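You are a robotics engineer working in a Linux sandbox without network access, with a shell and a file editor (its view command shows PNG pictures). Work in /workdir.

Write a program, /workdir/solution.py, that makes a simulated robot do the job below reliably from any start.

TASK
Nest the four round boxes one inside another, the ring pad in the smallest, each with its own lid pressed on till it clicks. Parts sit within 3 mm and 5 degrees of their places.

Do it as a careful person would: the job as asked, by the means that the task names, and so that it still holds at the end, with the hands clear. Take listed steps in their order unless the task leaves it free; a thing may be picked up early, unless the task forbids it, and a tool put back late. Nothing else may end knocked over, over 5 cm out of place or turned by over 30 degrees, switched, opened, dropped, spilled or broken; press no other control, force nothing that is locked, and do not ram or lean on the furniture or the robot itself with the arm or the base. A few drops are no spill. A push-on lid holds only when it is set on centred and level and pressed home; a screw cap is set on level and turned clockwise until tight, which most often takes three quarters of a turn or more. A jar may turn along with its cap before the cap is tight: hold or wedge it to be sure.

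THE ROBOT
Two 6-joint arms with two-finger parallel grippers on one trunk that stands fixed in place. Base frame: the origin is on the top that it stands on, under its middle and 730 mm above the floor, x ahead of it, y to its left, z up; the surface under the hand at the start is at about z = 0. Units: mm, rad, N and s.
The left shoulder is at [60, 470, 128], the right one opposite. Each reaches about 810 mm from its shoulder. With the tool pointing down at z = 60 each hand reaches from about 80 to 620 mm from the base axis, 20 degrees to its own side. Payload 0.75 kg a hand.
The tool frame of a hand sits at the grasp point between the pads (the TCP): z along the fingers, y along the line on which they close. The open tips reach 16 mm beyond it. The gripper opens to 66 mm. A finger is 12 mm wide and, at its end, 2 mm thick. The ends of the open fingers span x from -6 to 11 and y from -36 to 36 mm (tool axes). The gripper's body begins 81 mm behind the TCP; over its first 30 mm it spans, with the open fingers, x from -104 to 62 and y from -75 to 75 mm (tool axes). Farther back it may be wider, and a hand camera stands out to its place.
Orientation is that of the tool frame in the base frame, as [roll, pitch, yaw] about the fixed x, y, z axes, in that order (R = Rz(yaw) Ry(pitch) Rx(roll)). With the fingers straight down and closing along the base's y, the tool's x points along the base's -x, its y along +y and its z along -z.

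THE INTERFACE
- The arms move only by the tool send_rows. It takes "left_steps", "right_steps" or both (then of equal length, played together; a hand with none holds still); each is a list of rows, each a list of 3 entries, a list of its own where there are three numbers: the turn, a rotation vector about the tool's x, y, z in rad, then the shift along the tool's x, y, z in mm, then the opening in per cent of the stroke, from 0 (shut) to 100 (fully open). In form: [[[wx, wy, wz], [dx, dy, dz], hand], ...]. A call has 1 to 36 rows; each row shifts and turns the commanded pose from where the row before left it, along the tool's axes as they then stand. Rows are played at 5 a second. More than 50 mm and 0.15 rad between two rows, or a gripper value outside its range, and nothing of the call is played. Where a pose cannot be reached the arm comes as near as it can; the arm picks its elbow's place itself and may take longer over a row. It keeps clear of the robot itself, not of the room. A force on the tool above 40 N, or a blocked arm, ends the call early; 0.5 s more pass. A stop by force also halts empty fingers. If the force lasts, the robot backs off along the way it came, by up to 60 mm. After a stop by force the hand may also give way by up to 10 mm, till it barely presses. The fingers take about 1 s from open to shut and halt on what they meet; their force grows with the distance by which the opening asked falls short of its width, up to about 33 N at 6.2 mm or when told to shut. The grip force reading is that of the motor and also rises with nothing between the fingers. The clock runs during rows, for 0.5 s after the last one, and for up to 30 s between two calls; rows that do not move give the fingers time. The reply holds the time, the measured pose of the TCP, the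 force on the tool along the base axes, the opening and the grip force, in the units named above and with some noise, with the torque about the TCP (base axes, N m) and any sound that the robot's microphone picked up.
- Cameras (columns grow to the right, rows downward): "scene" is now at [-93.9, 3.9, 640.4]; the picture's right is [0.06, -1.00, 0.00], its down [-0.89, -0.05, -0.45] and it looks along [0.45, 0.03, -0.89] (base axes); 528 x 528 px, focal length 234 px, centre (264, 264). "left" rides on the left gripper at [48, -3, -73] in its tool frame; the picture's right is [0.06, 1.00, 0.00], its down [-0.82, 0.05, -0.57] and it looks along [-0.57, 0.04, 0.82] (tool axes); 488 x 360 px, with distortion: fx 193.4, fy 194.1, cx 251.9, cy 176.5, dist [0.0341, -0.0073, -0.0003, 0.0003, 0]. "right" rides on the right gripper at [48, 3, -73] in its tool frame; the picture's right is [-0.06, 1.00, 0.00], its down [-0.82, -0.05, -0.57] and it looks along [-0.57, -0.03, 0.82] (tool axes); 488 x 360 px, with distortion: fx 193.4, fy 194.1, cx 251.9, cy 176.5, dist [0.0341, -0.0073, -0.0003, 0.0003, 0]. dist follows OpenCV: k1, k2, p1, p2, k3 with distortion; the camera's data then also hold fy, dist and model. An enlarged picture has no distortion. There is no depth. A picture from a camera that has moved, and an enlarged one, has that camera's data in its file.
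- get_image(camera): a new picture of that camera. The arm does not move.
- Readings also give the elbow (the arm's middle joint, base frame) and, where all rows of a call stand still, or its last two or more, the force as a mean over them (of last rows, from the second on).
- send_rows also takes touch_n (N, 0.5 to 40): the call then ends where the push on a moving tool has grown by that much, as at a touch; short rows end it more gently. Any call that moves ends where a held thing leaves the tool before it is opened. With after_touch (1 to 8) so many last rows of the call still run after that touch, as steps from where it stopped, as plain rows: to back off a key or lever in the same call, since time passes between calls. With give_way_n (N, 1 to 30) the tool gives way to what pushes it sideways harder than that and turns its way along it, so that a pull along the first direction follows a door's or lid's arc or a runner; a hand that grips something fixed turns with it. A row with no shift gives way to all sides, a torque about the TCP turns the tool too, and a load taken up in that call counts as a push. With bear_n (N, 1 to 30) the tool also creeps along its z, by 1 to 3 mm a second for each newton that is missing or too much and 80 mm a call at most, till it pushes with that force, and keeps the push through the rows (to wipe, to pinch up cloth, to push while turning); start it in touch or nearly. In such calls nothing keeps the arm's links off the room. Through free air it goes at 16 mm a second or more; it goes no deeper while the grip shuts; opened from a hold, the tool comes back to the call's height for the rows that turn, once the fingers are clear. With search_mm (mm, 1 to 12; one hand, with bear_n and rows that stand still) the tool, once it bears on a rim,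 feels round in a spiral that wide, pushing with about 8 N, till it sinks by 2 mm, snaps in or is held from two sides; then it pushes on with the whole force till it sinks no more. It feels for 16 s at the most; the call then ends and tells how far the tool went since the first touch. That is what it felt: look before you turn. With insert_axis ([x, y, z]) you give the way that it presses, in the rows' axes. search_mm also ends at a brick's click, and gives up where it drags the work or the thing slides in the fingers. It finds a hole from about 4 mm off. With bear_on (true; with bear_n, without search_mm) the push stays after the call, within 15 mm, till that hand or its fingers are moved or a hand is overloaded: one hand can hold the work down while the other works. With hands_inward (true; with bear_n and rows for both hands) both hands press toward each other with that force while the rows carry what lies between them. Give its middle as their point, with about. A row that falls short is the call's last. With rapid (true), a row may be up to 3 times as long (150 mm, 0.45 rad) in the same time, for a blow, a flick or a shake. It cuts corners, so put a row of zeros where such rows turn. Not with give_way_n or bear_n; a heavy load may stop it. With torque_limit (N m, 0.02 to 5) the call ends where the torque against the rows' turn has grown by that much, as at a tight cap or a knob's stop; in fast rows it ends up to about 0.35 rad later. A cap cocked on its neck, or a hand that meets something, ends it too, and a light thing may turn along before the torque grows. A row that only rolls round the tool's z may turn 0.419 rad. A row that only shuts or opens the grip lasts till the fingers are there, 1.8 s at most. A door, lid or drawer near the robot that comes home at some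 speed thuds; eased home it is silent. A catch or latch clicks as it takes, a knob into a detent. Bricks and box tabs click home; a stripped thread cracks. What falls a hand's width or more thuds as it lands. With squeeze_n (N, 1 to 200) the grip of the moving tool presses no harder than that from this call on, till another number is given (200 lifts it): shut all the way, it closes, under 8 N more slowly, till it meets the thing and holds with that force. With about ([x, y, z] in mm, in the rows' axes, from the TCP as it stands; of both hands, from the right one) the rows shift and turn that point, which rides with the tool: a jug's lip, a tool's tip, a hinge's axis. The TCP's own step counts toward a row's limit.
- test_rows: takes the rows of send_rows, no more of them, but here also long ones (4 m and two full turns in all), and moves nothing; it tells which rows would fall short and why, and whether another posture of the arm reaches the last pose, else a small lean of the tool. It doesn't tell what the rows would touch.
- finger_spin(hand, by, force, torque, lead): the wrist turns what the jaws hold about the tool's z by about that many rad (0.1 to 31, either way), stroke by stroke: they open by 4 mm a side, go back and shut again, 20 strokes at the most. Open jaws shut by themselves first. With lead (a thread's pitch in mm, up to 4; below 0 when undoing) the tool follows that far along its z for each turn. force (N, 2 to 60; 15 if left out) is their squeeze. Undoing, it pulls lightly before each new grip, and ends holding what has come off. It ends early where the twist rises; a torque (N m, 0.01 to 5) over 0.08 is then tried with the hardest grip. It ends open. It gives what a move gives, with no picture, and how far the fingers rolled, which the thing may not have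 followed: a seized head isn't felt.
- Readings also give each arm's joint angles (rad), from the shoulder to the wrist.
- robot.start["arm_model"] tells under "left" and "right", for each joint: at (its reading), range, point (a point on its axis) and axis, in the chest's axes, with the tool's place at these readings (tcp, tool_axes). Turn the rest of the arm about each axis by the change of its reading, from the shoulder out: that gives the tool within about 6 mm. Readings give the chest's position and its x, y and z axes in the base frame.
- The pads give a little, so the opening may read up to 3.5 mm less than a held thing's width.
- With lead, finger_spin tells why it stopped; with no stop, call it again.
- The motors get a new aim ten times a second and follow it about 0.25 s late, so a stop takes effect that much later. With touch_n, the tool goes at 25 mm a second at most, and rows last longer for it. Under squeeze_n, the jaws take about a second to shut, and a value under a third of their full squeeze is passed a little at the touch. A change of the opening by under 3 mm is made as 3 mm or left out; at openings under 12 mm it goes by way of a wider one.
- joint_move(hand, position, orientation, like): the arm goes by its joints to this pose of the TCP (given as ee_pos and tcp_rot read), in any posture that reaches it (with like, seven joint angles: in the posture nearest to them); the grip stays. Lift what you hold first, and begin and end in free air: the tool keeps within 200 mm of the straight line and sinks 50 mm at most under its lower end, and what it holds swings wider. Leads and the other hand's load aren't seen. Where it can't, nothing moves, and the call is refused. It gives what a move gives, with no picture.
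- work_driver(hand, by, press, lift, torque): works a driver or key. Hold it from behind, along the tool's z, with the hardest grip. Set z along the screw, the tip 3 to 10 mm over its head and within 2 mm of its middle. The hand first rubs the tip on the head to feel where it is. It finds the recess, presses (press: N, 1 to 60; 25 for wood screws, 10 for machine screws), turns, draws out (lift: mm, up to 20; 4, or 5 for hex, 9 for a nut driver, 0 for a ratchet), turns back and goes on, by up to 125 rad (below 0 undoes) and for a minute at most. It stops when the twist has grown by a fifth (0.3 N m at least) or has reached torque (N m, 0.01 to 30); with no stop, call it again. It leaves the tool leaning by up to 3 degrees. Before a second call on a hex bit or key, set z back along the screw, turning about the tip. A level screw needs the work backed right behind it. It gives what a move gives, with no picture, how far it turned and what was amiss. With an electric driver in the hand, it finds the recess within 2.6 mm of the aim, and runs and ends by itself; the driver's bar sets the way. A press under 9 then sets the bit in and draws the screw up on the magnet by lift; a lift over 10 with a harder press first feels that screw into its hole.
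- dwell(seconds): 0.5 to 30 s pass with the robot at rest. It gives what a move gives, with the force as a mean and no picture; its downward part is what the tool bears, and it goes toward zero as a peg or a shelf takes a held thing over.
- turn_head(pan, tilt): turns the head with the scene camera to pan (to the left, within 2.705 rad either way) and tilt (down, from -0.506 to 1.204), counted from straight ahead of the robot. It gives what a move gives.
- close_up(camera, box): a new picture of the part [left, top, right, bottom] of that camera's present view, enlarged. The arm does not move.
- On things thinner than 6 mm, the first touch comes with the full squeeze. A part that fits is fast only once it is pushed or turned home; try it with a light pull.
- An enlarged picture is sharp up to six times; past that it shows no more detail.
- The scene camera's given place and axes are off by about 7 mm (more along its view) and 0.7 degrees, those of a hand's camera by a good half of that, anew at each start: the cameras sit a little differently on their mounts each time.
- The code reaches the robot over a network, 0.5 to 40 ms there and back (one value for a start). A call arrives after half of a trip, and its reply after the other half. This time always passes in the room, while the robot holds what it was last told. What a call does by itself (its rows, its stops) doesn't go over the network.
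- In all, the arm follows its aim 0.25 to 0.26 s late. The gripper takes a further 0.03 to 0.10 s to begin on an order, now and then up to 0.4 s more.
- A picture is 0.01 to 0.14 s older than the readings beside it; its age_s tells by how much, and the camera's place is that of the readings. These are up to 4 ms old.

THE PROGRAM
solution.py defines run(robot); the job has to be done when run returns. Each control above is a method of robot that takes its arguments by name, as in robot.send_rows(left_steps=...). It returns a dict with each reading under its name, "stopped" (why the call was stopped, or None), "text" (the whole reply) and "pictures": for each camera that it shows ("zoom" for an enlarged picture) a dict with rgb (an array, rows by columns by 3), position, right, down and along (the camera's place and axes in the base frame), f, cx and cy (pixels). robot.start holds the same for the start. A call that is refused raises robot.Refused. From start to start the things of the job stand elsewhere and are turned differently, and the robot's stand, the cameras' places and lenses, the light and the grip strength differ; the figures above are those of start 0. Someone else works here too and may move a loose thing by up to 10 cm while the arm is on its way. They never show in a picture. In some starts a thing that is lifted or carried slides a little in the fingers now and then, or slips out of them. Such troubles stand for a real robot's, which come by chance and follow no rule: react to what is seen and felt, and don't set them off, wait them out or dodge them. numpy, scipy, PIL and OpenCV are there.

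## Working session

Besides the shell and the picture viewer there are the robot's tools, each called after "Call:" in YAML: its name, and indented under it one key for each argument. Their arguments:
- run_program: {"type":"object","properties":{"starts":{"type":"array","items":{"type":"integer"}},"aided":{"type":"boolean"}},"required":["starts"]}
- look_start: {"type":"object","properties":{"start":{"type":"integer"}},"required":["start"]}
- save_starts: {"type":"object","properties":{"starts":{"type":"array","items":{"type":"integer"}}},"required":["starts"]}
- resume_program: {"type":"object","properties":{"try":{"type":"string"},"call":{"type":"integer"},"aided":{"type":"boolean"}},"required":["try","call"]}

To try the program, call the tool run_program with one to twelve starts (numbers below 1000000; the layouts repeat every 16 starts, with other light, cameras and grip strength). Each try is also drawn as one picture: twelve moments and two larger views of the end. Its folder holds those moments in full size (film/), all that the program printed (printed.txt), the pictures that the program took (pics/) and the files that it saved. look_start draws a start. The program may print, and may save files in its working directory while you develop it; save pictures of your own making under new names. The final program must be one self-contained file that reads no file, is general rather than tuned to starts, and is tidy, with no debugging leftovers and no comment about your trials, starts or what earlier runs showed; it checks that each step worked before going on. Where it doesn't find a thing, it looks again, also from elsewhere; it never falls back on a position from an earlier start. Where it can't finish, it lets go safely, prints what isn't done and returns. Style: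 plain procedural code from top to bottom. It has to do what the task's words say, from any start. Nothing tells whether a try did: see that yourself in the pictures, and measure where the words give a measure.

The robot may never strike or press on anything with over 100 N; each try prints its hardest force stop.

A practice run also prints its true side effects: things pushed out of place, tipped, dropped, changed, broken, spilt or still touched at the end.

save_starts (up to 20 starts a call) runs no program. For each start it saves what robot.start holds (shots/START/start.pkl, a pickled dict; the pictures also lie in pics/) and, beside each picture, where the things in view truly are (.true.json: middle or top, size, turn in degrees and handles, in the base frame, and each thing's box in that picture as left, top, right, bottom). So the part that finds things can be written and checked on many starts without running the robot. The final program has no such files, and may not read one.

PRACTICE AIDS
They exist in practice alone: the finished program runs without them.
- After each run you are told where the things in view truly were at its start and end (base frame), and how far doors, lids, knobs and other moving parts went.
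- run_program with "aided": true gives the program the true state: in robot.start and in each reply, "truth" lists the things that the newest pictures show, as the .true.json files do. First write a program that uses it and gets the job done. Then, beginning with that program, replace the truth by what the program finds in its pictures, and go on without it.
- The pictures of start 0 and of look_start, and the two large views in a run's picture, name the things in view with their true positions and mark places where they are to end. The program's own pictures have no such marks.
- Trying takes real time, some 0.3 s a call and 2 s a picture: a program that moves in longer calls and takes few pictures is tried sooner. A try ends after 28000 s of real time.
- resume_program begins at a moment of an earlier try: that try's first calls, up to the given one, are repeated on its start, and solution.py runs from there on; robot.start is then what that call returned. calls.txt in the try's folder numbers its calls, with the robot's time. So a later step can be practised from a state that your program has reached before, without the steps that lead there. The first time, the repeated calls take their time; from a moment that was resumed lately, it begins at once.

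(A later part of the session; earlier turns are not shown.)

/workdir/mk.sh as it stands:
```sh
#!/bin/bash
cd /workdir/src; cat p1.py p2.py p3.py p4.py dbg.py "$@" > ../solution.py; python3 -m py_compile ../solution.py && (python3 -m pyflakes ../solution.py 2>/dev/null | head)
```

```bash
cd /workdir && sed -n 372,396p src/p1.py; cat src/p2.py
```

```text
    for hand in world.hands:
        own = view.eye is hand.eye
        solids = [finger_points(hand.gap, side, 0.2, 70 if own else 84) @ hand.R.T + hand.p for side in (-1, 1)]
        if not own:
            wrist, elbow = hand.joints[4], hand.joints[2]
            solids += [body_points() @ hand.R.T + hand.p, np.vstack([wrist + 25 * cube, elbow + 25 * cube]),
                       np.vstack([wrist + 30 * cube, hand.p - 130 * hand.R[:, 2] + 30 * cube])]
        for points in solids:
            if own or np.all((points - view.eye.p) @ view.eye.R[:, 2] > 10):
                fill_hull(mask, project(view, points))
    mask[[0, -1]] = mask[:, [0, -1]] = 255
    return cv2.dilate(mask, np.ones((9, 9))).astype(np.float32) / 255


def take(world, eye, points=None):
    """A new view from this eye, enlarged to the part of it that shows the points."""
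    whole = new_view(world.robot.start['pictures'][eye.name], eye)
    size = np.array(whole.rgb.shape[1::-1])
    share = 1.0
    if points is not None:
        pixels = project(whole, points).clip(0, size)
        share = max(np.max((np.ptp(pixels, axis=0) + 6) / size), 1 / 6 if eye is world.eye else 0.4)
    if share > 0.7:
        picture = world.robot.get_image(camera=eye.name)['pictures'][eye.name]
    else:


# ---------------------------------------------------------------- moving

def new_friction():
    """A joint rests short of its command by an offset, a share of its load, and a band in the way it came."""
    lag = np.array([[0, 0, 2.2], [5.5, -25, 16.3], [-5.2, 0, 6.5], [0, 0, 2.4], [0, 0, 4.1], [0, 0, 2.0]]) / 1000
    return Record(lag=lag, cov=np.array([np.diag(0.2 * np.abs(row) + [0.001, 0, 0]) ** 2 for row in lag]))


def lag_terms(hand, q, way):
    load = np.r_[1, abs(weight_levers(hand, q)[0]), 1, 1, 1, 1]
    return np.c_[np.ones(6), load, load * way]


def command_for(hand, q, way):
    return q + np.sum(hand.friction.lag * lag_terms(hand, q, way), axis=1)


def learn_friction(hand, goal, way):
    friction = hand.friction
    for j, row in enumerate(lag_terms(hand, goal, way)):
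        friction.cov[j] += np.diag([0.0005, 0, 0.0002]) ** 2
        if way[j]:
            gain = friction.cov[j] @ row / (row @ friction.cov[j] @ row + 0.0028 ** 2)
            friction.lag[j] += gain * np.clip(goal[j] - hand.q[j], -0.01, 0.01)
            friction.cov[j] -= np.outer(gain, row @ friction.cov[j])


def note(world, reply):
    """Take in a reply's readings."""
    for hand in world.hands:
        R = Rotation.from_euler('xyz', reply[hand.name + '_tcp_rot']).as_matrix()
        q = solve(read_pose, hand, np.array(reply[hand.name + '_ee_pos']), R,
                  np.array(reply[hand.name + '_joint angles'])[JOINTS])
        keep = 0.85 * np.exp(-length(q - hand.q) / 0.4)
        nearby = slice(hand.slot.stop - 6, hand.slot.stop)
        world.state[nearby] *= keep
        world.cov[nearby, :] *= keep
        world.cov[:, nearby] *= keep
        world.cov[nearby, nearby] += np.diag(ARM_DOUBT[-6:] ** 2) * (1 - keep ** 2)
        hand.q, hand.gap = q, reply[hand.name + '_finger_gap']
        hand.force = np.array(reply[hand.name + '_ft_force'])
    heard = ' '.join(line for line in reply['text'].lower().splitlines() if line.startswith('heard'))
    world.clicked |= 'snap' in heard or 'click' in heard
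    refresh(world)


def lose_load(world, hand):
    part, hand.load = hand.load, None
    put(world, part, part.p, np.eye(3), np.ones(6))
    part.known = False


def play(world, hand, commands, **options):
    """Command these joint angles, one set a row."""
    rows = []
    for q in commands:
        p, R = read_pose(hand, q)[:2]
        shift, spin = p - hand.command.p, turn_vector(R @ hand.command.R.T)
        count = int(max(length(shift) / 48, length(spin) / 0.14)) + 1
        for i in range(count):
            axes = turn(spin * i / count) @ hand.command.R
            rows.append([(spin @ axes / count).tolist(), (shift @ axes / count).tolist(), hand.opening / STROKE * 100])
        hand.command = Record(p=p, R=R, q=q)
    hand.parked = False
    for first in range(0, len(rows), 36):
        reply = world.robot.send_rows(**{hand.name + '_steps': rows[first:first + 36]}, **options)
        note(world, reply)
        why = reply['stopped'] or ('out of reach' in reply['text'] and 'a pose is out of reach')
        if why:
            p, R = read_pose(hand, hand.q)[:2]
            hand.command = Record(p=p, R=R, q=hand.q)
            if hand.load is not None and 'left the tool' in why:
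                lose_load(world, hand)
            raise RuntimeError(f'the {hand.name} arm was stopped: {why}')


def follow(world, hand, path, learn=True):
    """Move the joints along the path, leading each by its friction, and leave them at ease."""
    start, turning_point, way = hand.q, hand.q.copy(), np.zeros(6)
    commands = []
    for q in path:
        moving = np.abs(q - turning_point) > 0.0004
        way = np.where(moving, np.sign(q - turning_point), way)
        turning_point = np.where(moving, q, turning_point)
        if not commands:
            commands.append(command_for(hand, start, 0.7 * way))
        commands.append(command_for(hand, q, way))
    play(world, hand, commands + commands[-1:] * 2 + [command_for(hand, path[-1], 0.2 * way)])
    trace_move(world, hand, start, path[-1], way, commands[-1], learn)
    if learn:
        learn_friction(hand, path[-1], way)


def straight(hand, p, R, speed, start=None):
    """Joint angles along a straight line, one set a row, easing in and out."""
    q = hand.q if start is None else start
    p0, R0 = true_pose(hand, q)[:2]
    spin = turn_vector(R @ R0.T)
    count = int(max(length(p - p0), 250 * length(spin)) / (0.2 * speed) * 1.3) + 2
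    path = []
    for t in np.linspace(0, 1, count + 1)[1:]:
        t -= 0.8 * np.sin(2 * np.pi * t) / (2 * np.pi) * (0.4 if t < 0.5 else 1)
        q = solve(true_pose, hand, p0 + t * (p - p0), turn(t * spin) @ R0, q)
        path.append(q)
    return path


def move(world, hand, p, R, speed=60, learn=True):
    follow(world, hand, straight(hand, p, R, speed), learn)


def set_opening(world, hand, opening, **options):
    hand.opening = opening
    play(world, hand, [hand.command.q] * 3, **options)


def bearing_of(hand, p):
    return np.arctan2(*(p - hand.shoulder)[1::-1])


def stretch(hand, p, R):
    return length(p - WRIST * R[:, 2] - hand.shoulder)


def within_reach(hand, p, R):
    """The tool's axes, leaning outwards as far as it takes to reach p."""
    outwards = turn(0.01 * np.cross(unit(level(p - hand.shoulder)), UP))
    for _ in range(90):
        if stretch(hand, p, R) <= REACH:
            break
        R = outwards @ R
    return R


def safe_height(world, hand):
    """How high the fingertips must be for hand and load to pass over everything."""
    top = max([BOARD] + [part.p[2] + part.h + (KNOB_H if part.kind == 'lid' else 0)
                         for part in known_parts(world) if part.holder is None])
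    if hand.load is None:
        return max(top + 35, 140)
    return top + 22 + hand.load.under + np.max((hand.p - hand.load.p) @ hand.load.R[:, 2])


def travel(world, hand, p, R):
    """Go up, across and down to a pose."""
    height = safe_height(world, hand)
    speed = 200 if hand.load is None else 130
    path = [hand.q]
    if hand.p[2] < height - 3:
        above = level(hand.p) + height * UP
        path += straight(hand, above, within_reach(hand, above, hand.R), speed * 0.7)
    above = level(p) + max(height, p[2]) * UP
    bearing = bearing_of(hand, above)
    roll = turn_vector(aim(bearing).T @ turn_onto(R[:, 2], -UP) @ R)[2]
    mirror = hand.axes[0, 2]
    start, guess = path[-1], np.array([mirror * bearing, 0.2, 1.3, 0, 1.6, mirror * roll])
    end = solve(true_pose, hand, above, within_reach(hand, above, R), guess)
    count = int(np.max(np.abs(end - start) * [550, 450, 350, 250, 250, 250]) / (0.2 * speed)) + 3
    for t in (1 - np.cos(np.linspace(0, np.pi, count + 1)[1:])) / 2:
        q = start + t * (end - start)
        p_now, R_now = true_pose(hand, q)[:2]
        if p_now[2] < height - 4:
            p_now[2] = height - 4
            q = solve(true_pose, hand, p_now, within_reach(hand, p_now, R_now), q)
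        path.append(q)
    if p[2] < height - 1:
        path += straight(hand, p, R, speed * 0.6, path[-1])
    follow(world, hand, path)


def rest_place(hand):
    return hand.shoulder * [1, 1, 0] + [270, -0.04 * hand.shoulder[1], 200]


def park(world, hand):
    """Take a hand out of the way."""
    if not hand.parked:
        travel(world, hand, rest_place(hand) - 16 * UP, aim(0))
        hand.parked = True


def reach_out(world, hand, p, R):
    """Travel to a pose, with the other hand out of the way."""
    for other in world.hands:
        if other is not hand:
            park(world, other)
    travel(world, hand, p, R)


def take_command(world, hand, p):
    """Go to a pose by the joints; that also makes the commanded pose known."""
    R = aim(bearing_of(hand, p))
    note(world, world.robot.joint_move(hand=hand.name, position=p.tolist(), like=np.insert(hand.q, 2, 0).tolist(),
                                       orientation=Rotation.from_matrix(R).as_euler('xyz').tolist()))
    hand.command = Record(p=p, R=R, q=solve(read_pose, hand, p, R, hand.q))


def find_fingertips(world, hand):
    """Place the hand's camera by where it sees the corners of the fingertips."""
    for opening, inwards in ((42, 0), (27, 0.25), (52, 0.5), (34, -0.3)):
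        take_command(world, hand, rest_place(hand) - [0, inwards * hand.shoulder[1], 0])
        set_opening(world, hand, opening)
        view = new_view(world.robot.close_up(camera=hand.name, box=[150, 70, 350, 218])['pictures']['zoom'], hand.mount)
        rgb = cv2.GaussianBlur(view.rgb, (0, 0), 1.0)
        bright = rgb.max(2)
        between = (np.median(bright[:120]) + np.median(bright[-50:, :60])) / 2
        dark = ((bright < between) & (np.ptp(rgb, axis=2) < 0.25 * bright + 5)).astype(np.float32)
        rays, misfit = [], 0
        for side in (-1, 1):
            corner = project(view, np.array([5, side * hand.gap / 2, 0]))
            wedge = np.zeros((41, 41), np.uint8)
            fill_hull(wedge, project(view, finger_points(hand.gap, side, 0.2, 28)) - corner + 20)
            match = cv2.matchTemplate(dark, wedge.astype(np.float32) / 255, cv2.TM_SQDIFF) / wedge.size
            left, top = np.maximum(corner - 85, 0).astype(int)
            least, _, at, _ = cv2.minMaxLoc(match[top:top + 130, left:left + 130])
            ray = hand.mount.R @ np.r_[(np.add(at, [left + 20, top + 20]) - view.centre) / view.f, 1]
            rays.append(ray / ray[2])
            misfit = max(misfit, least)
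        skew, span, _ = rays[1] - rays[0]
        place = [5, 0, 0] - np.mean(rays, axis=0) * (hand.gap + 0.35) / span
        trace('tips', hand.name, misfit, skew / span, place - hand.mount.p)
        if misfit < 0.08 and abs(skew / span) < 0.03 and length(place - hand.mount.p) < 18:
            hand.mount.p, hand.parked = place, inwards <= 0
            refresh(world)
            return
    raise RuntimeError(f'the {hand.name} camera does not show the fingertips')
```

```bash
cd /workdir && cat src/p3.py; cat src/dbg.py
```

```text
# ---------------------------------------------------------------- looking at the work

def look(world, hand, parts, reach=4, scene=False):
    """Measure these parts with a hand's camera, and perhaps the scene camera too. Gives those that are missed."""
    for part in parts:
        jostle(world, part, 0.3)
    points = np.vstack([around(part, reach + 4) for part in parts])
    views = [take(world, eye, points) for eye in [hand.eye] + [world.eye] * scene]
    missed = names(observe(world, views, reach))
    for part in parts:  # trace(
        trace('  ', part.name, '%d/%d' % (part.met, part.expected), part.p, 'axis', (part.R[:2, 2] * 1000).round(), *(['held', hand.R.T @ (part.p - hand.p), (hand.R.T @ part.R[:, 2] * 1000)[:2].round()] if part.holder else []))
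    return [part for part in parts if part.name in missed]


def check_place(world, hand, part, reach, others=(), scene=False):
    """Measure a part that must be in plain view."""
    look(world, hand, [part, *others], reach, scene)
    if not is_seen(part):
        forget(world, part)
        search_all(world, [take(world, hand.eye)])
        raise RuntimeError(f'the {part.name} is not where it should be')


def hold_doubt(hand, size):
    """How a load may shift and turn in the fingers."""
    loose = 1 if hand.grasp.side else 0.2
    return size * np.array([1, loose, 1, 0.03 * loose, 0.03, 0.03])


def check_load(world, hand, others=(), reach=4):
    """Measure how the load sits in the fingers, and the parts that it is going to."""
    for wide in (reach, 14):
        loosen(world, hand.load, hold_doubt(hand, wide / 4))
        missed = look(world, hand, [hand.load, *others], wide, True)
        if hand.load.met > 0.55 * hand.load.expected:
            break
    if hand.gap < 0.4 * hand.grasp.width or missed:
        raise RuntimeError(f'the {(missed or [hand.load])[0].name} is not where it should be')


def find_arm(world, hand):
    """Learn the first of an arm's errors from two wide views of the parts."""
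    teal, hand.opening = world.parts['teal box'], STROKE
    for far in (0, 1):
        p = level(hand.shoulder + (0.6 + 0.15 * far) * (teal.p - hand.shoulder)) + (190 - 30 * far) * UP
        reach_out(world, hand, p, aim(bearing_of(hand, p) + (0.5 - far) * 0.8, 0.1 + 0.1 * far))
        views, state, cov = [take(world, hand.eye)], world.state, world.cov
        for shift in ((0, 0), (18, 0), (-18, 0), (0, 18), (0, -18)):
            world.state, world.cov = state.copy(), cov.copy()
            world.state[hand.slot.start + 10:hand.slot.start + 12] += shift
            refresh(world)
            observe(world, views, 12 if far else 28)
            if sum(part.met for part in known_parts(world)) > 0.5 * sum(part.expected for part in known_parts(world)):
                break
        else:
            world.state, world.cov = state, cov
            refresh(world)
            raise RuntimeError(f'the {hand.name} camera does not show the parts as the scene camera does')


def look_for(world, part):
    """Search for a part from the scene camera's clear view, and then from above with the hands' cameras."""
    if part.known:
        return
    for hand in world.hands:
        park(world, hand)
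    survey(world)
    places = [level(part.p)] + [np.array([x, y, 0]) for y in (0, 180, -180, 320, -320) for x in (220, 440)]
    for place in places:
        hand = min(world.hands, key=lambda hand: apart(hand.shoulder, place))
        p = place + 40 * unit(level(hand.shoulder - place)) + 150 * UP
        R = within_reach(hand, p, aim(bearing_of(hand, p), 0.15))
        if not part.known and hand.ready and p[0] > 150 and 250 < stretch(hand, p, R) <= REACH:
            reach_out(world, hand, p, R)
            views = [take(world, hand.eye)]
            observe(world, views)
            search_all(world, views)
    if not part.known:
        part.not_at = []
        raise RuntimeError(f'the {part.name} is nowhere to be seen')


# ---------------------------------------------------------------- planning

def new_grasp(part, lean, side):
    """A lid is taken by its knob, a wide box by the wall on one side, and a small thing across its top."""
    if part.kind == 'lid':
        point, width = [0, 0, part.h + 3 + 5 * np.sin(abs(lean))], 2 * KNOB_R
    elif side:
        point, width = [0, side * (part.top + part.inner) / 2, part.h - 11 - part.r / 9], part.top - part.inner
    else:
        point, width = [0, 0, 0.63 * part.h], 2 * part.r
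    axes = aim(0, lean)
    return Record(lean=lean, side=side, foot=-(point @ axes), axis=UP @ axes, width=width,
                  opening=width + 15, release=width + 10)


def tool_pose(grasp, bearing, foot, axis=UP):
    """The hand's pose when the part that it holds has this foot and axis."""
    R = aim(bearing, grasp.lean)
    R = turn_onto(R @ grasp.axis, axis) @ R
    return foot - R @ grasp.foot, R


def clearance(world, part, p, R, opening):
    """How far the hand stays from everything but this part."""
    points = np.vstack([finger_points(opening, -1, 0.25), finger_points(opening, 1, 0.25), body_points()]) @ R.T + p
    gaps = [length(level(points)) - POST_R, 3 * (points[:, 2] - BOARD)]
    for other in known_parts(world):
        if other.name != part.name:
            local = (points - other.p) @ other.R
            radius = length(local[:, :2])
            top = other.h + (KNOB_H if other.kind == 'lid' else 0)
            aside = other.inner - radius if apart(p, other.p) < other.inner else radius - other.r
            gaps.append(np.maximum(aside, local[:, 2] - top))
    return np.min(gaps)


def best_bearing(world, hand, part, grasp, foot, axis, height, opening, shy=0.0):
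    """The cost of the best way to hold the part at this place and up to this height above, and its bearing."""
    natural, best = bearing_of(hand, foot), (np.inf, 0.0)
    for off in sorted(np.radians(np.arange(-90, 91, 15)), key=abs):
        cost = 0.5 * off ** 2
        if cost > best[0]:
            break
        p, R = tool_pose(grasp, natural + off, foot, axis)
        p = p + shy * unit(level(foot - p))
        far = max(stretch(hand, p, R), stretch(hand, p + height * UP, R))
        if far < REACH and stretch(hand, p, R) > 200:
            room = clearance(world, part, p, R, opening)
            cost += 3 * ramp(room, 16, 0) ** 2 + 0.3 * ramp(far, 540, REACH)
            if room > 1.5 and cost < best[0]:
                best = cost, natural + off
    return best


def best_plan(world, part, foot, height=30, shy=0.0):
    """The best hand and grasp to take the part to this place. The cost is infinite if there is none."""
    sides = (-1, 1) if part.kind == 'box' and 2 * part.r > STROKE - 15 else (0,)
    choices = [(hand, new_grasp(part, lean, side)) for lean in LEANS for hand in world.hands for side in sides]
    best = Record(cost=np.inf)
    for hand, grasp in [(part.holder, part.holder.grasp)] if part.holder else choices:
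        cost, taking = 8 * grasp.lean ** 2 + 0.15 * hand.parked, None
        if cost < best.cost and not part.holder:
            more, taking = best_bearing(world, hand, part, grasp, part.p, part.R[:, 2], 20, grasp.opening)
            cost += more
        if cost < best.cost:
            more, bearing = best_bearing(world, hand, part, grasp, foot, UP, height, grasp.release, shy)
            if cost + more < best.cost:
                best = Record(cost=cost + more, hand=hand, grasp=grasp, taking=taking, bearing=bearing, foot=foot)
    return best


def free_spots(world, part):
    """Places where the part could stand, each with the share of bare board under it."""
    spots = np.mgrid[100:480:20.0, -340:341:20.0, BOARD:BOARD + 1].reshape(3, -1).T
    for other in known_parts(world):
        if other is not part:
            spots = spots[apart(spots, other.p) > other.r + part.r + 10]
    spots = spots[length(level(spots)) > POST_R + part.r + 30]
    angle = np.arange(12) * np.pi / 6
    rings = spots[:, None] + min(part.r, 30) * np.c_[np.cos(angle), np.sin(angle), 0 * angle]
    wood = [sample(likeness(view.rgb, 'wood').astype(np.float32) * (1 - view.hidden), project(view, rings))
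            for view in world.views]
    return zip(spots + part.under * UP, np.max(wood, axis=0).mean(1))


def best_detour(world, part, *onward):
    """The best plan to stand the part on a free spot, from where it can be taken onward."""
    best = Record(cost=np.inf)
    for spot, wood in sorted(free_spots(world, part), key=lambda pair: apart(pair[0], part.p)):
        cost = 8 * (1 - wood) + apart(spot, part.p) / 200
        if cost < best.cost and onward:
            cost += best_plan(world, Record(**{**vars(part), 'p': spot, 'R': np.eye(3), 'holder': None}), *onward).cost
        if cost < best.cost:
            plan = best_plan(world, part, spot)
            plan.cost += cost
            best = plan if plan.cost < best.cost else best
    if best.cost == np.inf:
        raise RuntimeError(f'no hand can take the {part.name} to its place')
    return best
import pickle, time
np.set_printoptions(precision=2, suppress=True, linewidth=200)
TRACE = []; MOVES = []; CLOCK = [0]; DRAW = [None]; ECHO = [False]
def trace(*a):
    s = '%5.0f ' % CLOCK[0] + ' '.join('%.3f' % x if isinstance(x, float) else str(x) for x in a); TRACE.append(s)
    if ECHO[0]: print(s)
def trace_fit(world, views, parts, found, step):
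    trace('   fit', views[0].eye.name, 'f%.0f' % views[0].f[0], ' '.join('%s:%d/%d' % (p.name[:2] + p.name.split()[1][0], p.met, p.expected) for p in parts if p.expected))
    if DRAW[0]: DRAW[0](world, views, parts, found, step)
def trace_move(world, hand, start, goal, way, command, learn):
    MOVES.append((hand.name, start, goal, way, command, hand.q.copy(), hand.friction.lag.copy(), hand.load is not None, weight_levers(hand, hand.q), learn))
    p, R = true_pose(hand, goal)[:2]
    trace('   move', hand.name[0], hand.p.round(1), 'short', (p - hand.p).round(1), ((goal - hand.q) * 1000).round(1), 'F', hand.force, 'st %.0f' % stretch(hand, p, R))
def logged(robot):
    log = []
    def add(name, kw, r):
        q = {k: v for k, v in r.items() if k != 'pictures'}
        q['pictures'] = {c: {k: v for k, v in p.items() if k != 'rgb'} for c, p in r.get('pictures', {}).items()}
        log.append(dict(call=name, kw=kw, r=q, line=len(TRACE)))
        CLOCK[0] = r.get('time', CLOCK[0])
        if name != 'start':
            extra = [l for l in r.get('text', '').splitlines() if not l.startswith(('time', 'left', 'right', 'chest', 'head'))]
            if (extra and not q['pictures']) or r.get('stopped'): trace('   TEXT', len(log) - 1, r.get('stopped'), extra)
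    def wrap(name):
        def f(**kw):
            r = getattr(robot, name)(**kw); add(name, kw, r); return r
        return f
    add('start', {}, robot.start)
    out = Record(start=robot.start, Refused=robot.Refused, log=log)
    for name in ('send_rows', 'test_rows', 'get_image', 'close_up', 'joint_move', 'dwell', 'turn_head'): setattr(out, name, wrap(name))
    return out
def checkpoint(world, name):
    robot = world.robot; world.robot = None; views = world.views; world.views = None
    start = {k: v for k, v in robot.start.items() if k != 'pictures'}
    start['pictures'] = {c: dict(p, rgb=p['rgb'].shape) for c, p in robot.start['pictures'].items()}
    pickle.dump((world, start), open('cp_%s.pkl' % name, 'wb')); world.robot = robot; world.views = views
    trace('CHECKPOINT', name, 'call', len(robot.log) - 1)
def save_logs(robot):
    pickle.dump(robot.log, open('log.pkl', 'wb')); pickle.dump(MOVES, open('moves.pkl', 'wb')); open('trace.txt', 'w').write('\n'.join(TRACE) + '\n')
```

```bash
cd /workdir && cat src/p4.py
```

```text
# ---------------------------------------------------------------- taking and setting down

def rise(world, hand, height, speed=45):
    p = hand.p + height * UP
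    move(world, hand, p, within_reach(hand, p, hand.R), speed)


def settle(world, hand, p, R, tolerance, tries):
    """Bring the hand as near to a pose as its friction allows."""
    for _ in range(tries):
        if apart(p, hand.p) > tolerance or abs(p[2] - hand.p[2]) > 1.5:
            move(world, hand, p, R, 20)


def pick(world, part, plan):
    """Close in on the part under the hand's camera and grip it."""
    hand, grasp = plan.hand, plan.grasp

    def pose(height):
        p, R = tool_pose(grasp, plan.taking, part.p + height * part.R[:, 2], part.R[:, 2])
        return p, within_reach(hand, p, R)

    trace('PICK', part.name, hand.name, 'lean', grasp.lean, 'side', grasp.side, 'bearings', plan.taking, plan.bearing, 'cost', plan.cost)
    hand.opening, hand.grasp = grasp.opening, grasp
    reach_out(world, hand, *pose(60))
    loosen(world, part, [3, 3, 2, 0.04, 0.04, 0.001])
    for height, reach in ((27, 9), (0, 3)):
        check_place(world, hand, part, reach)
        move(world, hand, *pose(height), 45)
    settle(world, hand, *pose(0), 1.5, 2)
    set_opening(world, hand, 0, squeeze_n=7 if part.kind == 'pad' else 200)
    trace('gap', hand.gap, 'of', grasp.width)
    if not 0.4 * grasp.width < hand.gap < grasp.width + 3:
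        raise RuntimeError(f'the fingers missed the {part.name}')
    # The fingers centre and align the part in the direction in which they close.
    across = hand.R[:, 1]
    p = part.p + across * ((hand.p + hand.R @ grasp.foot - part.p) @ across)
    axis = unit(part.R[:, 2] - across * (part.R[:, 2] @ across))
    put(world, part, p, turn_onto(part.R[:, 2], axis) @ part.R, hold_doubt(hand, 2), hand)
    hand.load, part.placed = part, False


def load_pose(plan, foot):
    """The hand's pose that holds its load level with the foot at this place."""
    hand = plan.hand
    held = Record(lean=plan.grasp.lean, foot=(hand.load.p - hand.p) @ hand.R, axis=hand.load.R[:, 2] @ hand.R)
    p, R = tool_pose(held, plan.bearing, foot)
    for _ in range(3):
        R = within_reach(hand, p, R)
        p = foot - R @ held.foot
    return p, R


def bring(world, plan, target, spot, heights):
    """Lift the load and lower it by stages to spot(height), looking at it and the target at each."""
    hand = plan.hand
    rise(world, hand, 30)
    check_load(world, hand, reach=9)
    travel(world, hand, *load_pose(plan, spot(heights[0])))
    for height in heights[1:]:
        check_load(world, hand, [target])
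        move(world, hand, *load_pose(plan, spot(height)), 35)
    check_load(world, hand, [target], 3)


def set_down(world, plan, spot, tolerance):
    """Lower the load onto its spot, and again if it lands too far off."""
    hand = plan.hand
    for _ in range(5):
        settle(world, hand, *load_pose(plan, spot + 4 * UP), tolerance + 0.3, 2)
        move(world, hand, *load_pose(plan, spot - 1.5 * UP), 15, learn=False)
        if apart(hand.load.p, spot) < tolerance:
            break
    let_go(world, hand)


def let_go(world, hand):
    """Open the fingers and draw them up and away."""
    part, hand.load = hand.load, None
    put(world, part, part.p, np.eye(3), [2, 2, 2, 0.04, 0.04, 0.001])
    for box in known_parts(world):
        if is_inside(part, box):
            jostle(world, box, 2)
    set_opening(world, hand, hand.grasp.release)
    rise(world, hand, 40)


def set_aside(world, part, *onward):
    """Stand a part, held already or not, on a free spot of the board."""
    plan = best_detour(world, part, *onward)
    hand = plan.hand
    trace('ASIDE', part.name, plan.foot, plan.cost)
    if part.holder is None:
        pick(world, part, plan)
        rise(world, hand, 30)
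        check_load(world, hand, reach=9)
    reach_out(world, hand, *load_pose(plan, plan.foot + 20 * UP))
    set_down(world, plan, plan.foot, 3)
    check_place(world, hand, part, 9, scene=True)


def fetch(world, part, *goal):
    """Grip a part so that it can go to the goal, first standing it elsewhere if that takes another hand or grasp."""
    for _ in range(3):
        plan = best_plan(world, part, *goal)
        if plan.cost < np.inf:
            pick(world, part, plan)
            return plan
        set_aside(world, part, *goal)
    raise RuntimeError(f'no hand can take the {part.name} to its place')


def press(world, hand):
    """Push straight down, harder and harder, till the lid clicks."""
    start = hand.command.q
    bend = -jacobian(hand.p, true_pose(hand, hand.q)[2], hand.joints)[2]
    bend /= bend @ bend
    for depth in np.arange(3, 40, 2.5):
        if not world.clicked:
            play(world, hand, [start + (depth - 1.25) * bend] + [start + depth * bend] * 2)
            trace('press', depth, hand.p, hand.force, world.clicked)
    move(world, hand, hand.p, hand.R, learn=False)


# ---------------------------------------------------------------- the steps of the job

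def slack(part, box):
    """How far off the middle of a box a part may stand. An open box only has to leave room for its lid."""
    return {'box': box.inner - part.r - 4.5, 'lid': 2.5, 'pad': 4.0}[part.kind]


def off_middle(part, box):
    """The heart of a closed box lies between its own middle and that of its contents, so errors do not add up."""
    return apart(part.p + part.heart, box.p)


def check_nested(world, hand, part, box, tolerance=np.inf):
    """Note and tell whether the part stands on the box's floor, near enough to its middle."""
    check_place(world, hand, part, 8, [box], True)
    trace('RESULT', part.name, part.p + part.heart - floor_of(box) - part.under * UP, tilt_of(part))
    stands = container_of(world, part) is box and stands_flat(world, part)
    part.placed = stands and off_middle(part, box) < min(tolerance, slack(part, box))
    if part.placed and part.under:
        world.parts[box.colour + ' lid'].heart = 0.55 * level(part.p + part.heart - box.p)
    return part.placed


def hover_over(world, box):
    """Take a hand to where it looks into a box and can reach down into it. Gives that hand."""
    probe = Record(name=box.name, kind='probe', r=15, h=0, p=rim_of(box) + 8 * UP, R=np.eye(3), holder=None)
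    plan = best_plan(world, probe, probe.p)
    if plan.cost == np.inf:
        raise RuntimeError(f'no hand can reach into the {box.name}')
    plan.hand.opening, plan.hand.grasp = plan.grasp.opening, plan.grasp
    reach_out(world, plan.hand, *tool_pose(plan.grasp, plan.taking, probe.p + 27 * UP))
    return plan.hand


def poke(world, hand, points):
    """Lead the shut fingertips through these points, and take them up again."""
    R = hand.R
    set_opening(world, hand, 0)
    for p in points:
        move(world, hand, p, R, 20, learn=False)
    rise(world, hand, 45)
    set_opening(world, hand, 45)


def lower_pad(world, pad, box):
    """Lower the pad into the box as far as the fingers can go, and let it slide down. Gives the hand."""
    plan = fetch(world, pad, rim_of(box) - 7 * UP, 40)
    hand = plan.hand
    bring(world, plan, box, lambda height: rim_of(box) + height * UP, (35, 15, 4))
    settle(world, hand, *load_pose(plan, rim_of(box) + 4 * UP), 0.7, 4)
    depth = hand.p[2] - pad.p[2] - 1.5 - 5 * np.sin(abs(plan.grasp.lean))
    move(world, hand, *load_pose(plan, rim_of(box) - depth * UP), 12, learn=False)
    trace('pad', pad.p - rim_of(box), depth)
    let_go(world, hand)
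    return hand


def insert_pad(world, pad, box):
    """Put the pad into the box, and push it down if it sticks."""
    if tilt_of(box) > 0.1:
        set_aside(world, box)
    hand = hover_over(world, box) if is_inside(pad, box) else lower_pad(world, pad, box)
    for pushes in range(3):
        if pushes:
            poke(world, hand, [floor_of(box) + (pad.h + height) * UP for height in (20, -1)])
        put(world, pad, floor_of(box) + 2 * UP, np.eye(3), [1.5, 1.5, 6, 0.1, 0.1, 0.001])
        if check_nested(world, hand, pad, box):
            return
    forget(world, pad)


def nudge(world, box, outer):
    """Push an open box from within towards the middle of the one that it stands in, if it needs that."""
    hand = hover_over(world, box)
    if not check_nested(world, hand, box, outer):
        way = unit(level(outer.p - box.p))
        start = rim_of(box) + (box.inner - 16) * way
        poke(world, hand, [start + 15 * UP, start - 10 * UP, start - 10 * UP + (off_middle(box, outer) + 4) * way])
        put(world, box, floor_of(outer) - 4 * way, np.eye(3), [3, 3, 1, 0.01, 0.01, 0.001])
        check_nested(world, hand, box, outer)


def nest_open_box(world, box, outer):
    """Stand an open box in the next one, off the middle by the room that the outer finger needs."""
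    if container_of(world, box) is outer and stands_flat(world, box):
        nudge(world, box, outer)
        return
    plan = fetch(world, box, floor_of(outer), outer.h - 20, SHY)
    aside = SHY * unit(level(floor_of(outer) - load_pose(plan, floor_of(outer))[0]))

    def spot(height):
        return floor_of(outer) + height * UP + aside * (1 - 0.6 * ramp(height, 25, outer.h))

    clear = safe_height(world, plan.hand) - (plan.hand.p - box.p + floor_of(outer))[2]
    bring(world, plan, outer, spot, (clear, outer.h - 15, 22, 5))
    set_down(world, plan, spot(0), 1.4)
    check_nested(world, plan.hand, box, outer)


def close_box(world, lid, box):
    """Slide the lid onto its box and press till it clicks. From then on the lid stands for the closed box."""
    seat = lid.h - FLOOR
    plan = fetch(world, lid, rim_of(box) - seat * UP, 40)
    hand, outer = plan.hand, container_of(world, box) or box

    def spot(height):
        return rim_of(box) + height * UP + 0.35 * ramp(height, 4, 15) * level(outer.p - box.p)

    world.clicked = False
    bring(world, plan, box, spot, (35, 15, 4))
    try:
        for _ in range(4):
            settle(world, hand, *load_pose(plan, spot(4)), 0.7, 4)
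            move(world, hand, *load_pose(plan, spot(-7.5)), 12, learn=False)
            trace('lid', lid.p - rim_of(box))
            if lid.p[2] < spot(-4)[2]:
                move(world, hand, *load_pose(plan, spot(-seat)), 12, learn=False)
                trace('lid', lid.p - rim_of(box))
                press(world, hand)
                break
            move(world, hand, *load_pose(plan, spot(12)), 20)
            loosen(world, box, [2, 2, 0.5, 0.005, 0.005, 0.001])
            check_load(world, hand, [box])
    finally:
        if world.clicked:
            lid.under = box.h - seat
            for part in with_contents(world, box):
                del world.parts[part.name]
    if not world.clicked:
        raise RuntimeError(f'the {lid.name} did not click')
    let_go(world, hand)
    check_place(world, hand, lid, 5, scene=True)
    trace('CLOSED', lid.name, lid.p - box.p - lid.under * UP, tilt_of(lid))
    if tilt_of(lid) > 0.07 or abs(lid.p[2] - lid.under - box.p[2]) > 3:
        raise RuntimeError(f'the {lid.name} is not level on its box')


def centre_closed_box(world, lid, outer):
    """Take a closed box by its knob and stand it in the middle of the next one."""
    def spot(height):
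        return floor_of(outer) - lid.heart + (lid.under + height) * UP

    inside = is_inside(lid, outer)
    plan = fetch(world, lid, spot(0), 10 if inside else outer.h + 10)
    if inside:
        rise(world, plan.hand, 5, 15)
        check_load(world, plan.hand, [outer])
    else:
        bring(world, plan, outer, spot, (105, outer.h + 8, 20, 5))
    set_down(world, plan, spot(0), 0.6)
    check_nested(world, plan.hand, lid, outer, 1.0 + 0.4 * world.repeats)


# ---------------------------------------------------------------- the job

STEPS = [(insert_pad, 'grey pad', 'purple box', 'the ring pad in the purple box'),
         (close_box, 'purple lid', 'purple box', 'the lid on the purple box'),
         (nest_open_box, 'pink box', 'teal box', 'the pink box in the teal one'),
         (nest_open_box, 'yellow box', 'pink box', 'the yellow box in the pink one'),
         (centre_closed_box, 'purple lid', 'yellow box', 'the purple box in the middle of the yellow one'),
         (close_box, 'yellow lid', 'yellow box', 'the lid on the yellow box'),
         (centre_closed_box, 'yellow lid', 'pink box', 'the yellow box in the middle of the pink one'),
         (close_box, 'pink lid', 'pink box', 'the lid on the pink box'),
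         (centre_closed_box, 'pink lid', 'teal box', 'the pink box in the middle of the teal one'),
         (close_box, 'teal lid', 'teal box', 'the lid on the teal box')]


def open_steps(world):
    """What is left to do. A part drops out of the world once a lid has closed over it."""
    left = [(step, world.parts[name], world.parts[target], words) for step, name, target, words in STEPS
            if name in world.parts and target in world.parts]
    return [(step, part, box, words) for step, part, box, words in left
            if step is close_box or not part.placed or off_middle(part, box) > slack(part, box)]


def get_ready(world):
    """Find the fingertips, the parts and the arms' errors."""
    for hand in world.hands:
        if not hand.ready:
            find_fingertips(world, hand)
    look_for(world, world.parts['teal box'])
    for hand in world.hands:
        if not hand.ready:
            find_arm(world, hand)
            hand.ready = True


def clear_hands(world):
    """Put down what is held, and take both hands away from the work."""
    for hand in world.hands:
        if hand.load is not None and hand.gap < 0.4 * hand.grasp.width:
            lose_load(world, hand)
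        if hand.load is None and hand.opening == 0:
            set_opening(world, hand, hand.grasp.release)
        park(world, hand)
        take_command(world, hand, rest_place(hand))
        if hand.load is not None:
            survey(world)
            set_aside(world, hand.load)
            park(world, hand)


def run(robot):
    robot = logged(robot)  # trace(
    world = new_world(robot)
    troubled, last = False, None
    for _ in range(40):
        try:
            if troubled:
                clear_hands(world)
            if not all(hand.ready for hand in world.hands):
                get_ready(world)
            survey(world)
            if not open_steps(world):
                break
            step, part, box, words = open_steps(world)[0]
            world.repeats, last = world.repeats + 1 if words == last else 0, words
            if world.repeats > 6:
                break
            trace('STEP', words, world.repeats); checkpoint(world, '%s_%s_%d' % (step.__name__, part.colour, world.repeats))
            look_for(world, box)
            look_for(world, part)
            step(world, part, box)
            troubled = False
        except Exception as trouble:
            print(f'Trying again: {trouble}')
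            trace('TROUBLE', trouble)
            troubled = True
        finally:  # trace(
            save_logs(robot)  # trace(
    for _ in range(3):
        try:
            clear_hands(world)
            break
        except Exception as trouble:
            print(f'While clearing the hands: {trouble}')
    for *_, words in open_steps(world):
        print(f'Not done: {words}')
    save_logs(robot)  # trace(
```

```bash
cd /workdir && ./mk.sh && for s in 117 118 119 121; do echo "=== $s"; grep -E "INJECT|TROUBLE|STEP|RESULT|MISSED|ASIDE" runs/025_start$s/trace.txt | head -50; done; cat tr.sh; ls runs/025_start121
```

```text
=== 117
   32 TROUBLE-INJECT purple box [ 112.36 -120.      0.  ] mat
   61 TROUBLE-INJECT grey pad [135.65 -30.     9.  ] edge
   92 TROUBLE-INJECT purple lid [ 465.8 -110.     9. ] edge
  128 STEP the ring pad in the purple box 0
  137 TROUBLE the grey pad is not where it should be
  145 STEP the ring pad in the purple box 1
  168 TROUBLE the purple box is not where it should be
  180 ASIDE grey pad [ 300. -300.    9.] 0.945
  201 STEP the ring pad in the purple box 2
  225 TROUBLE the purple box is not where it should be
  236 ASIDE grey pad [ 300. -300.    9.] 0.931
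  257 STEP the ring pad in the purple box 3
  281 TROUBLE the purple box is not where it should be
  292 ASIDE grey pad [ 300. -300.    9.] 0.926
  313 STEP the ring pad in the purple box 4
  337 TROUBLE the purple box is not where it should be
  349 ASIDE grey pad [ 300. -300.    9.] 0.929
  369 STEP the ring pad in the purple box 5
  393 TROUBLE the purple box is not where it should be
  404 ASIDE grey pad [ 300. -300.    9.] 0.930
  425 STEP the ring pad in the purple box 6
  448 TROUBLE the purple box is not where it should be
  459 ASIDE grey pad [ 300. -300.    9.] 0.928
=== 118
   32 TROUBLE-INJECT purple box [ 107.62 -160.      0.  ] mat
   62 TROUBLE-INJECT grey pad [126.55  20.     9.  ] edge
  101 TROUBLE-INJECT purple lid [ 464.71 -100.      9.  ] edge
  145 STEP the ring pad in the purple box 0
  182 RESULT grey pad [-0.09 -0.38 -8.01] 0.013
  197 RESULT grey pad [ 0.18 -0.   -8.31] 0.014
  212 RESULT grey pad [ 0.64  2.3  -7.23] 0.021
  212 STEP the ring pad in the purple box 1
  245 TROUBLE the grey pad is not where it should be
  252 STEP the ring pad in the purple box 2
  263 TROUBLE the grey pad is not where it should be
  271 MISSED grey pad 0 124
  271 STEP the ring pad in the purple box 3
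  279 RESULT grey pad [ 0.41 -0.68 -6.63] 0.009
  294 RESULT grey pad [ 0.35 -0.56 -7.05] 0.007
  309 RESULT grey pad [ 0.11 -0.12 -7.48] 0.007
  309 STEP the ring pad in the purple box 4
  372 TROUBLE the grey pad is nowhere to be seen
  377 STEP the ring pad in the purple box 5
  384 RESULT grey pad [ 0.32 -0.84 -6.59] 0.026
  400 RESULT grey pad [ 0.47 -0.79 -6.14] 0.048
  414 RESULT grey pad [ 0.19 -0.7  -6.5 ] 0.039
  414 STEP the ring pad in the purple box 6
  448 TROUBLE the grey pad is not where it should be
=== 119
   36 TROUBLE-INJECT purple box [154.21  90.     0.  ] mat
   72 TROUBLE-INJECT grey pad [177.22 -10.     9.  ] edge
  110 TROUBLE-INJECT purple lid [510.44  80.     9.  ] edge
  155 STEP the ring pad in the purple box 0
  177 TROUBLE the grey pad is not where it should be
  187 STEP the ring pad in the purple box 1
  205 TROUBLE the left arm was stopped: stopped in row 4 (left hand): the held thing left the tool; the commanded pose is now the measured one
  215 STEP the ring pad in the purple box 2
  225 TROUBLE the grey pad is not where it should be
  234 STEP the ring pad in the purple box 3
  251 TROUBLE the left arm was stopped: stopped in row 5 (left hand): the held thing left the tool; the commanded pose is now the measured one
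  261 STEP the ring pad in the purple box 4
  278 TROUBLE the left arm was stopped: stopped in row 4 (left hand): the held thing left the tool; the commanded pose is now the measured one
  288 STEP the ring pad in the purple box 5
  332 RESULT grey pad [ 2.58  0.87 -0.  ] 0.000
  332 STEP the lid on the purple box 0
  356 TROUBLE the purple box is not where it should be
  366 ASIDE purple lid [400. 300.   9.] 2.525
  387 STEP the ring pad in the purple box 0
  393 RESULT grey pad [ 2.38  0.81 -5.27] 0.053
  406 RESULT grey pad [ 2.42  0.75 -5.25] 0.039
  419 RESULT grey pad [ 1.69  0.77 -4.65] 0.077
  419 STEP the ring pad in the purple box 1
  432 TROUBLE the grey pad is not where it should be
  439 MISSED teal box 29 213
  439 STEP the ring pad in the purple box 2
  483 TROUBLE the grey pad is not where it should be
  490 STEP the ring pad in the purple box 3
  497 RESULT grey pad [ 1.95  0.83 -4.9 ] 0.049
  510 RESULT grey pad [ 2.07  0.69 -5.16] 0.050
  523 RESULT grey pad [ 1.44  0.91 -4.4 ] 0.086
  523 STEP the ring pad in the purple box 4
  536 TROUBLE the grey pad is not where it should be
  544 MISSED teal box 16 198
  544 MISSED grey pad 0 100
  544 STEP the ring pad in the purple box 5
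  552 RESULT grey pad [ 2.18  0.83 -5.02] 0.052
  564 RESULT grey pad [ 1.34  0.85 -4.67] 0.084
  577 RESULT grey pad [ 1.96  0.79 -4.97] 0.050
  577 STEP the ring pad in the purple box 6
  633 TROUBLE the grey pad is not where it should be
=== 121
   32 TROUBLE-INJECT purple box [ 172.54 -100.      9.  ] edge
   60 TROUBLE-INJECT grey pad [156.11   0.     0.  ] mat
   92 TROUBLE-INJECT purple lid [530.71 -10.     0.  ] mat
  133 STEP the ring pad in the purple box 0
  133 ASIDE purple box [ 460. -140.    9.] 1.195
  143 TROUBLE the purple box is not where it should be
  152 MISSED purple box 16 143
  152 STEP the ring pad in the purple box 1
  152 ASIDE purple box [ 220. -120.    9.] 0.715
  199 TROUBLE the grey pad is not where it should be
  207 STEP the ring pad in the purple box 2
  244 RESULT grey pad [-2.04  2.11  0.  ] 0.000
  244 STEP the lid on the purple box 0
  271 TROUBLE the left arm was stopped: stopped in row 12 (left hand): the held thing left the tool; the commanded pose is now the measured one
  280 STEP the lid on the purple box 1
  301 TROUBLE the right arm was stopped: stopped in row 23 (right hand): the held thing left the tool; the commanded pose is now the measured one
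  309 STEP the lid on the purple box 2
  371 TROUBLE the purple lid is nowhere to be seen
  375 STEP the lid on the purple box 3
  437 TROUBLE the purple lid is nowhere to be seen
  442 STEP the lid on the purple box 4
  504 TROUBLE the purple lid is nowhere to be seen
  508 STEP the lid on the purple box 5
  570 TROUBLE the purple lid is nowhere to be seen
  575 STEP the lid on the purple box 6
  637 TROUBLE the purple lid is nowhere to be seen
#!/bin/bash
grep -v "fit scene f[67]" /workdir/runs/$1*/trace.txt | cut -c1-${2:-200}
calls.txt
cp_close_box_purple_0.pkl
cp_close_box_purple_1.pkl
cp_close_box_purple_2.pkl
cp_close_box_purple_3.pkl
cp_close_box_purple_4.pkl
cp_close_box_purple_5.pkl
cp_close_box_purple_6.pkl
cp_insert_pad_grey_0.pkl
cp_insert_pad_grey_1.pkl
cp_insert_pad_grey_2.pkl
film
film.png
log.pkl
moves.pkl
pics
printed.txt
solution.py
trace.txt
```

```bash
cd /workdir && ./tr.sh 025_start117 190 | awk '$1>=112 && $1<=170' | cut -c1-200 | head -90
```

```text
  114    move r [ 465.7 -109.1   46.5] short [ 0.6 -0.3 -0.8] [-0.2 -1.1  4.7 -2.4 -6.7  2.9] F [-5.  -5.1 -2.4] st 541
  117    move r [ 466.2 -109.6   28.6] short [0.  0.2 1.1] [ 0.2 -3.2  2.1  0.1 -2.  -2.6] F [3.8 4.  0. ] st 537
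  118    move r [ 466.3 -109.4   26. ] short [-0.1 -0.1 -1.8] [ 0.   3.1  0.4  0.1 -1.5 -2.8] F [7.5 6.7 2.6] st 536
  123    move r [ 467.3 -109.2   66.9] short [-1.  -0.1 -0.8] [ 1.2 -4.8 11.1 -0.2 -8.3  1.7] F [10.3 10.1  0.7] st 546
  128    move r [ 330.4 -451.8  182.6] short [-0.4  0.6  1.4] [ 0.8 -2.8 -2.   1.7  3.3 -1.6] F [4.6 0.4 1.4] st 384
  128    dz purple lid -0.918 0.286
  128 STEP the ring pad in the purple box 0
  128 CHECKPOINT insert_pad_grey_0 call 64
  128 PICK grey pad right lean 0.000 side 0 bearings 1.669 1.431 cost 1.643
  137    move r [132.4 -30.5  82.3] short [ 0.3  0.7 -1.5] [-0.5  6.9 -5.6  0.1  3.   1.4] F [ 0.1 -6.4 -3.1] st 477
  137    fit right f488 grp:51/136
  137    grey pad 51/136 [131.42 -31.49  10.08] axis [-8. -9.]
  137    fit right f193 grp:74/136
  137    fit right f193 grp:95/127
  137    dz grey pad 0.822 0.195
  137 TROUBLE the grey pad is not where it should be
  144    move r [ 328.7 -450.8  183.4] short [ 1.3 -0.4  0.6] [-2.1  2.5 -4.3  0.6 -0.4 -3. ] F [ 0.8  0.9 -1.4] st 384
  145    dz purple lid -1.397 0.286
  145    dz grey pad -0.705 0.210
  145 STEP the ring pad in the purple box 1
  145 CHECKPOINT insert_pad_grey_1 call 72
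  145 PICK grey pad right lean 0.000 side 0 bearings 1.928 1.431 cost 1.853
  152    move r [120.2 -35.2  79.5] short [-0.1 -0.1 -0.9] [-0.3  1.9  0.2  1.  -0.5 -2.5] F [-0.6  6.   2.7] st 448
  152    fit right f488 grp:96/137
  152    grey pad 96/137 [134.17 -29.64   9.35] axis [-255. -115.]
  155    move r [125.1 -33.6  47.4] short [-0.8 -0.5 -0.7] [ 1.1 -0.9  3.7  1.2 -3.4 -0.6] F [0.3 6.3 1.6] st 430
  155    fit right f486 grp:100/139
  155    grey pad 100/139 [134.44 -29.46   8.63] axis [-276. -116.]
  158    move r [131.6 -31.8  20.9] short [-0.5  0.9 -1. ] [ 3.   4.5 -2.7 -5.3 -0.5  7.3] F [ 0.2 -4.7 -0.5] st 426
  160 gap 34.100 of 35.300
  162    move r [130.7 -31.6  51.5] short [ 0.6  0.5 -0.1] [ 0.6  2.2 -2.  -4.6  0.6  0.9] F [ 0.2  4.8 -3.4] st 433
  162    fit right f488 teb:62/62 grp:82/112
  162    grey pad 82/112 [135.19 -28.05  37.48] axis [-258. -152.] held [-1.48 -1.05 15.08] [36. -1.]
  168    move r [ 108.1 -119.1   85.8] short [ 0.2  0.  -0.9] [-0.3  2.1  0.6 -0.4 -1.6 -1.9] F [-0.8 -0.2 -0.1] st 401
  168    fit right f486 teb:3/7 pib:7/7 pub:26/141 grp:59/112
  168    fit right f486 teb:3/7 pib:7/7 grp:59/112
  168    grey pad 59/112 [ 109.44 -118.45   70.79] axis [-1. -6.] held [-1.36 -1.21 14.95] [41. -1.]
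  168    purple box 26/141 [ 109.5  -118.28    9.  ] axis [-0.  0.]
  168    fit right f438 teb:3/7 pib:7/7 pub:39/144 grp:64/108
  168    fit right f438 teb:3/7 pib:7/7 grp:64/108
  168    grey pad 64/108 [ 109.82 -118.56   71.81] axis [-12. -66.] held [-1.26 -1.6  13.93] [102.   1.]
  168    purple box 39/144 [ 109.5  -118.28    9.  ] axis [-0.  0.]
  168 TROUBLE the purple box is not where it should be
```

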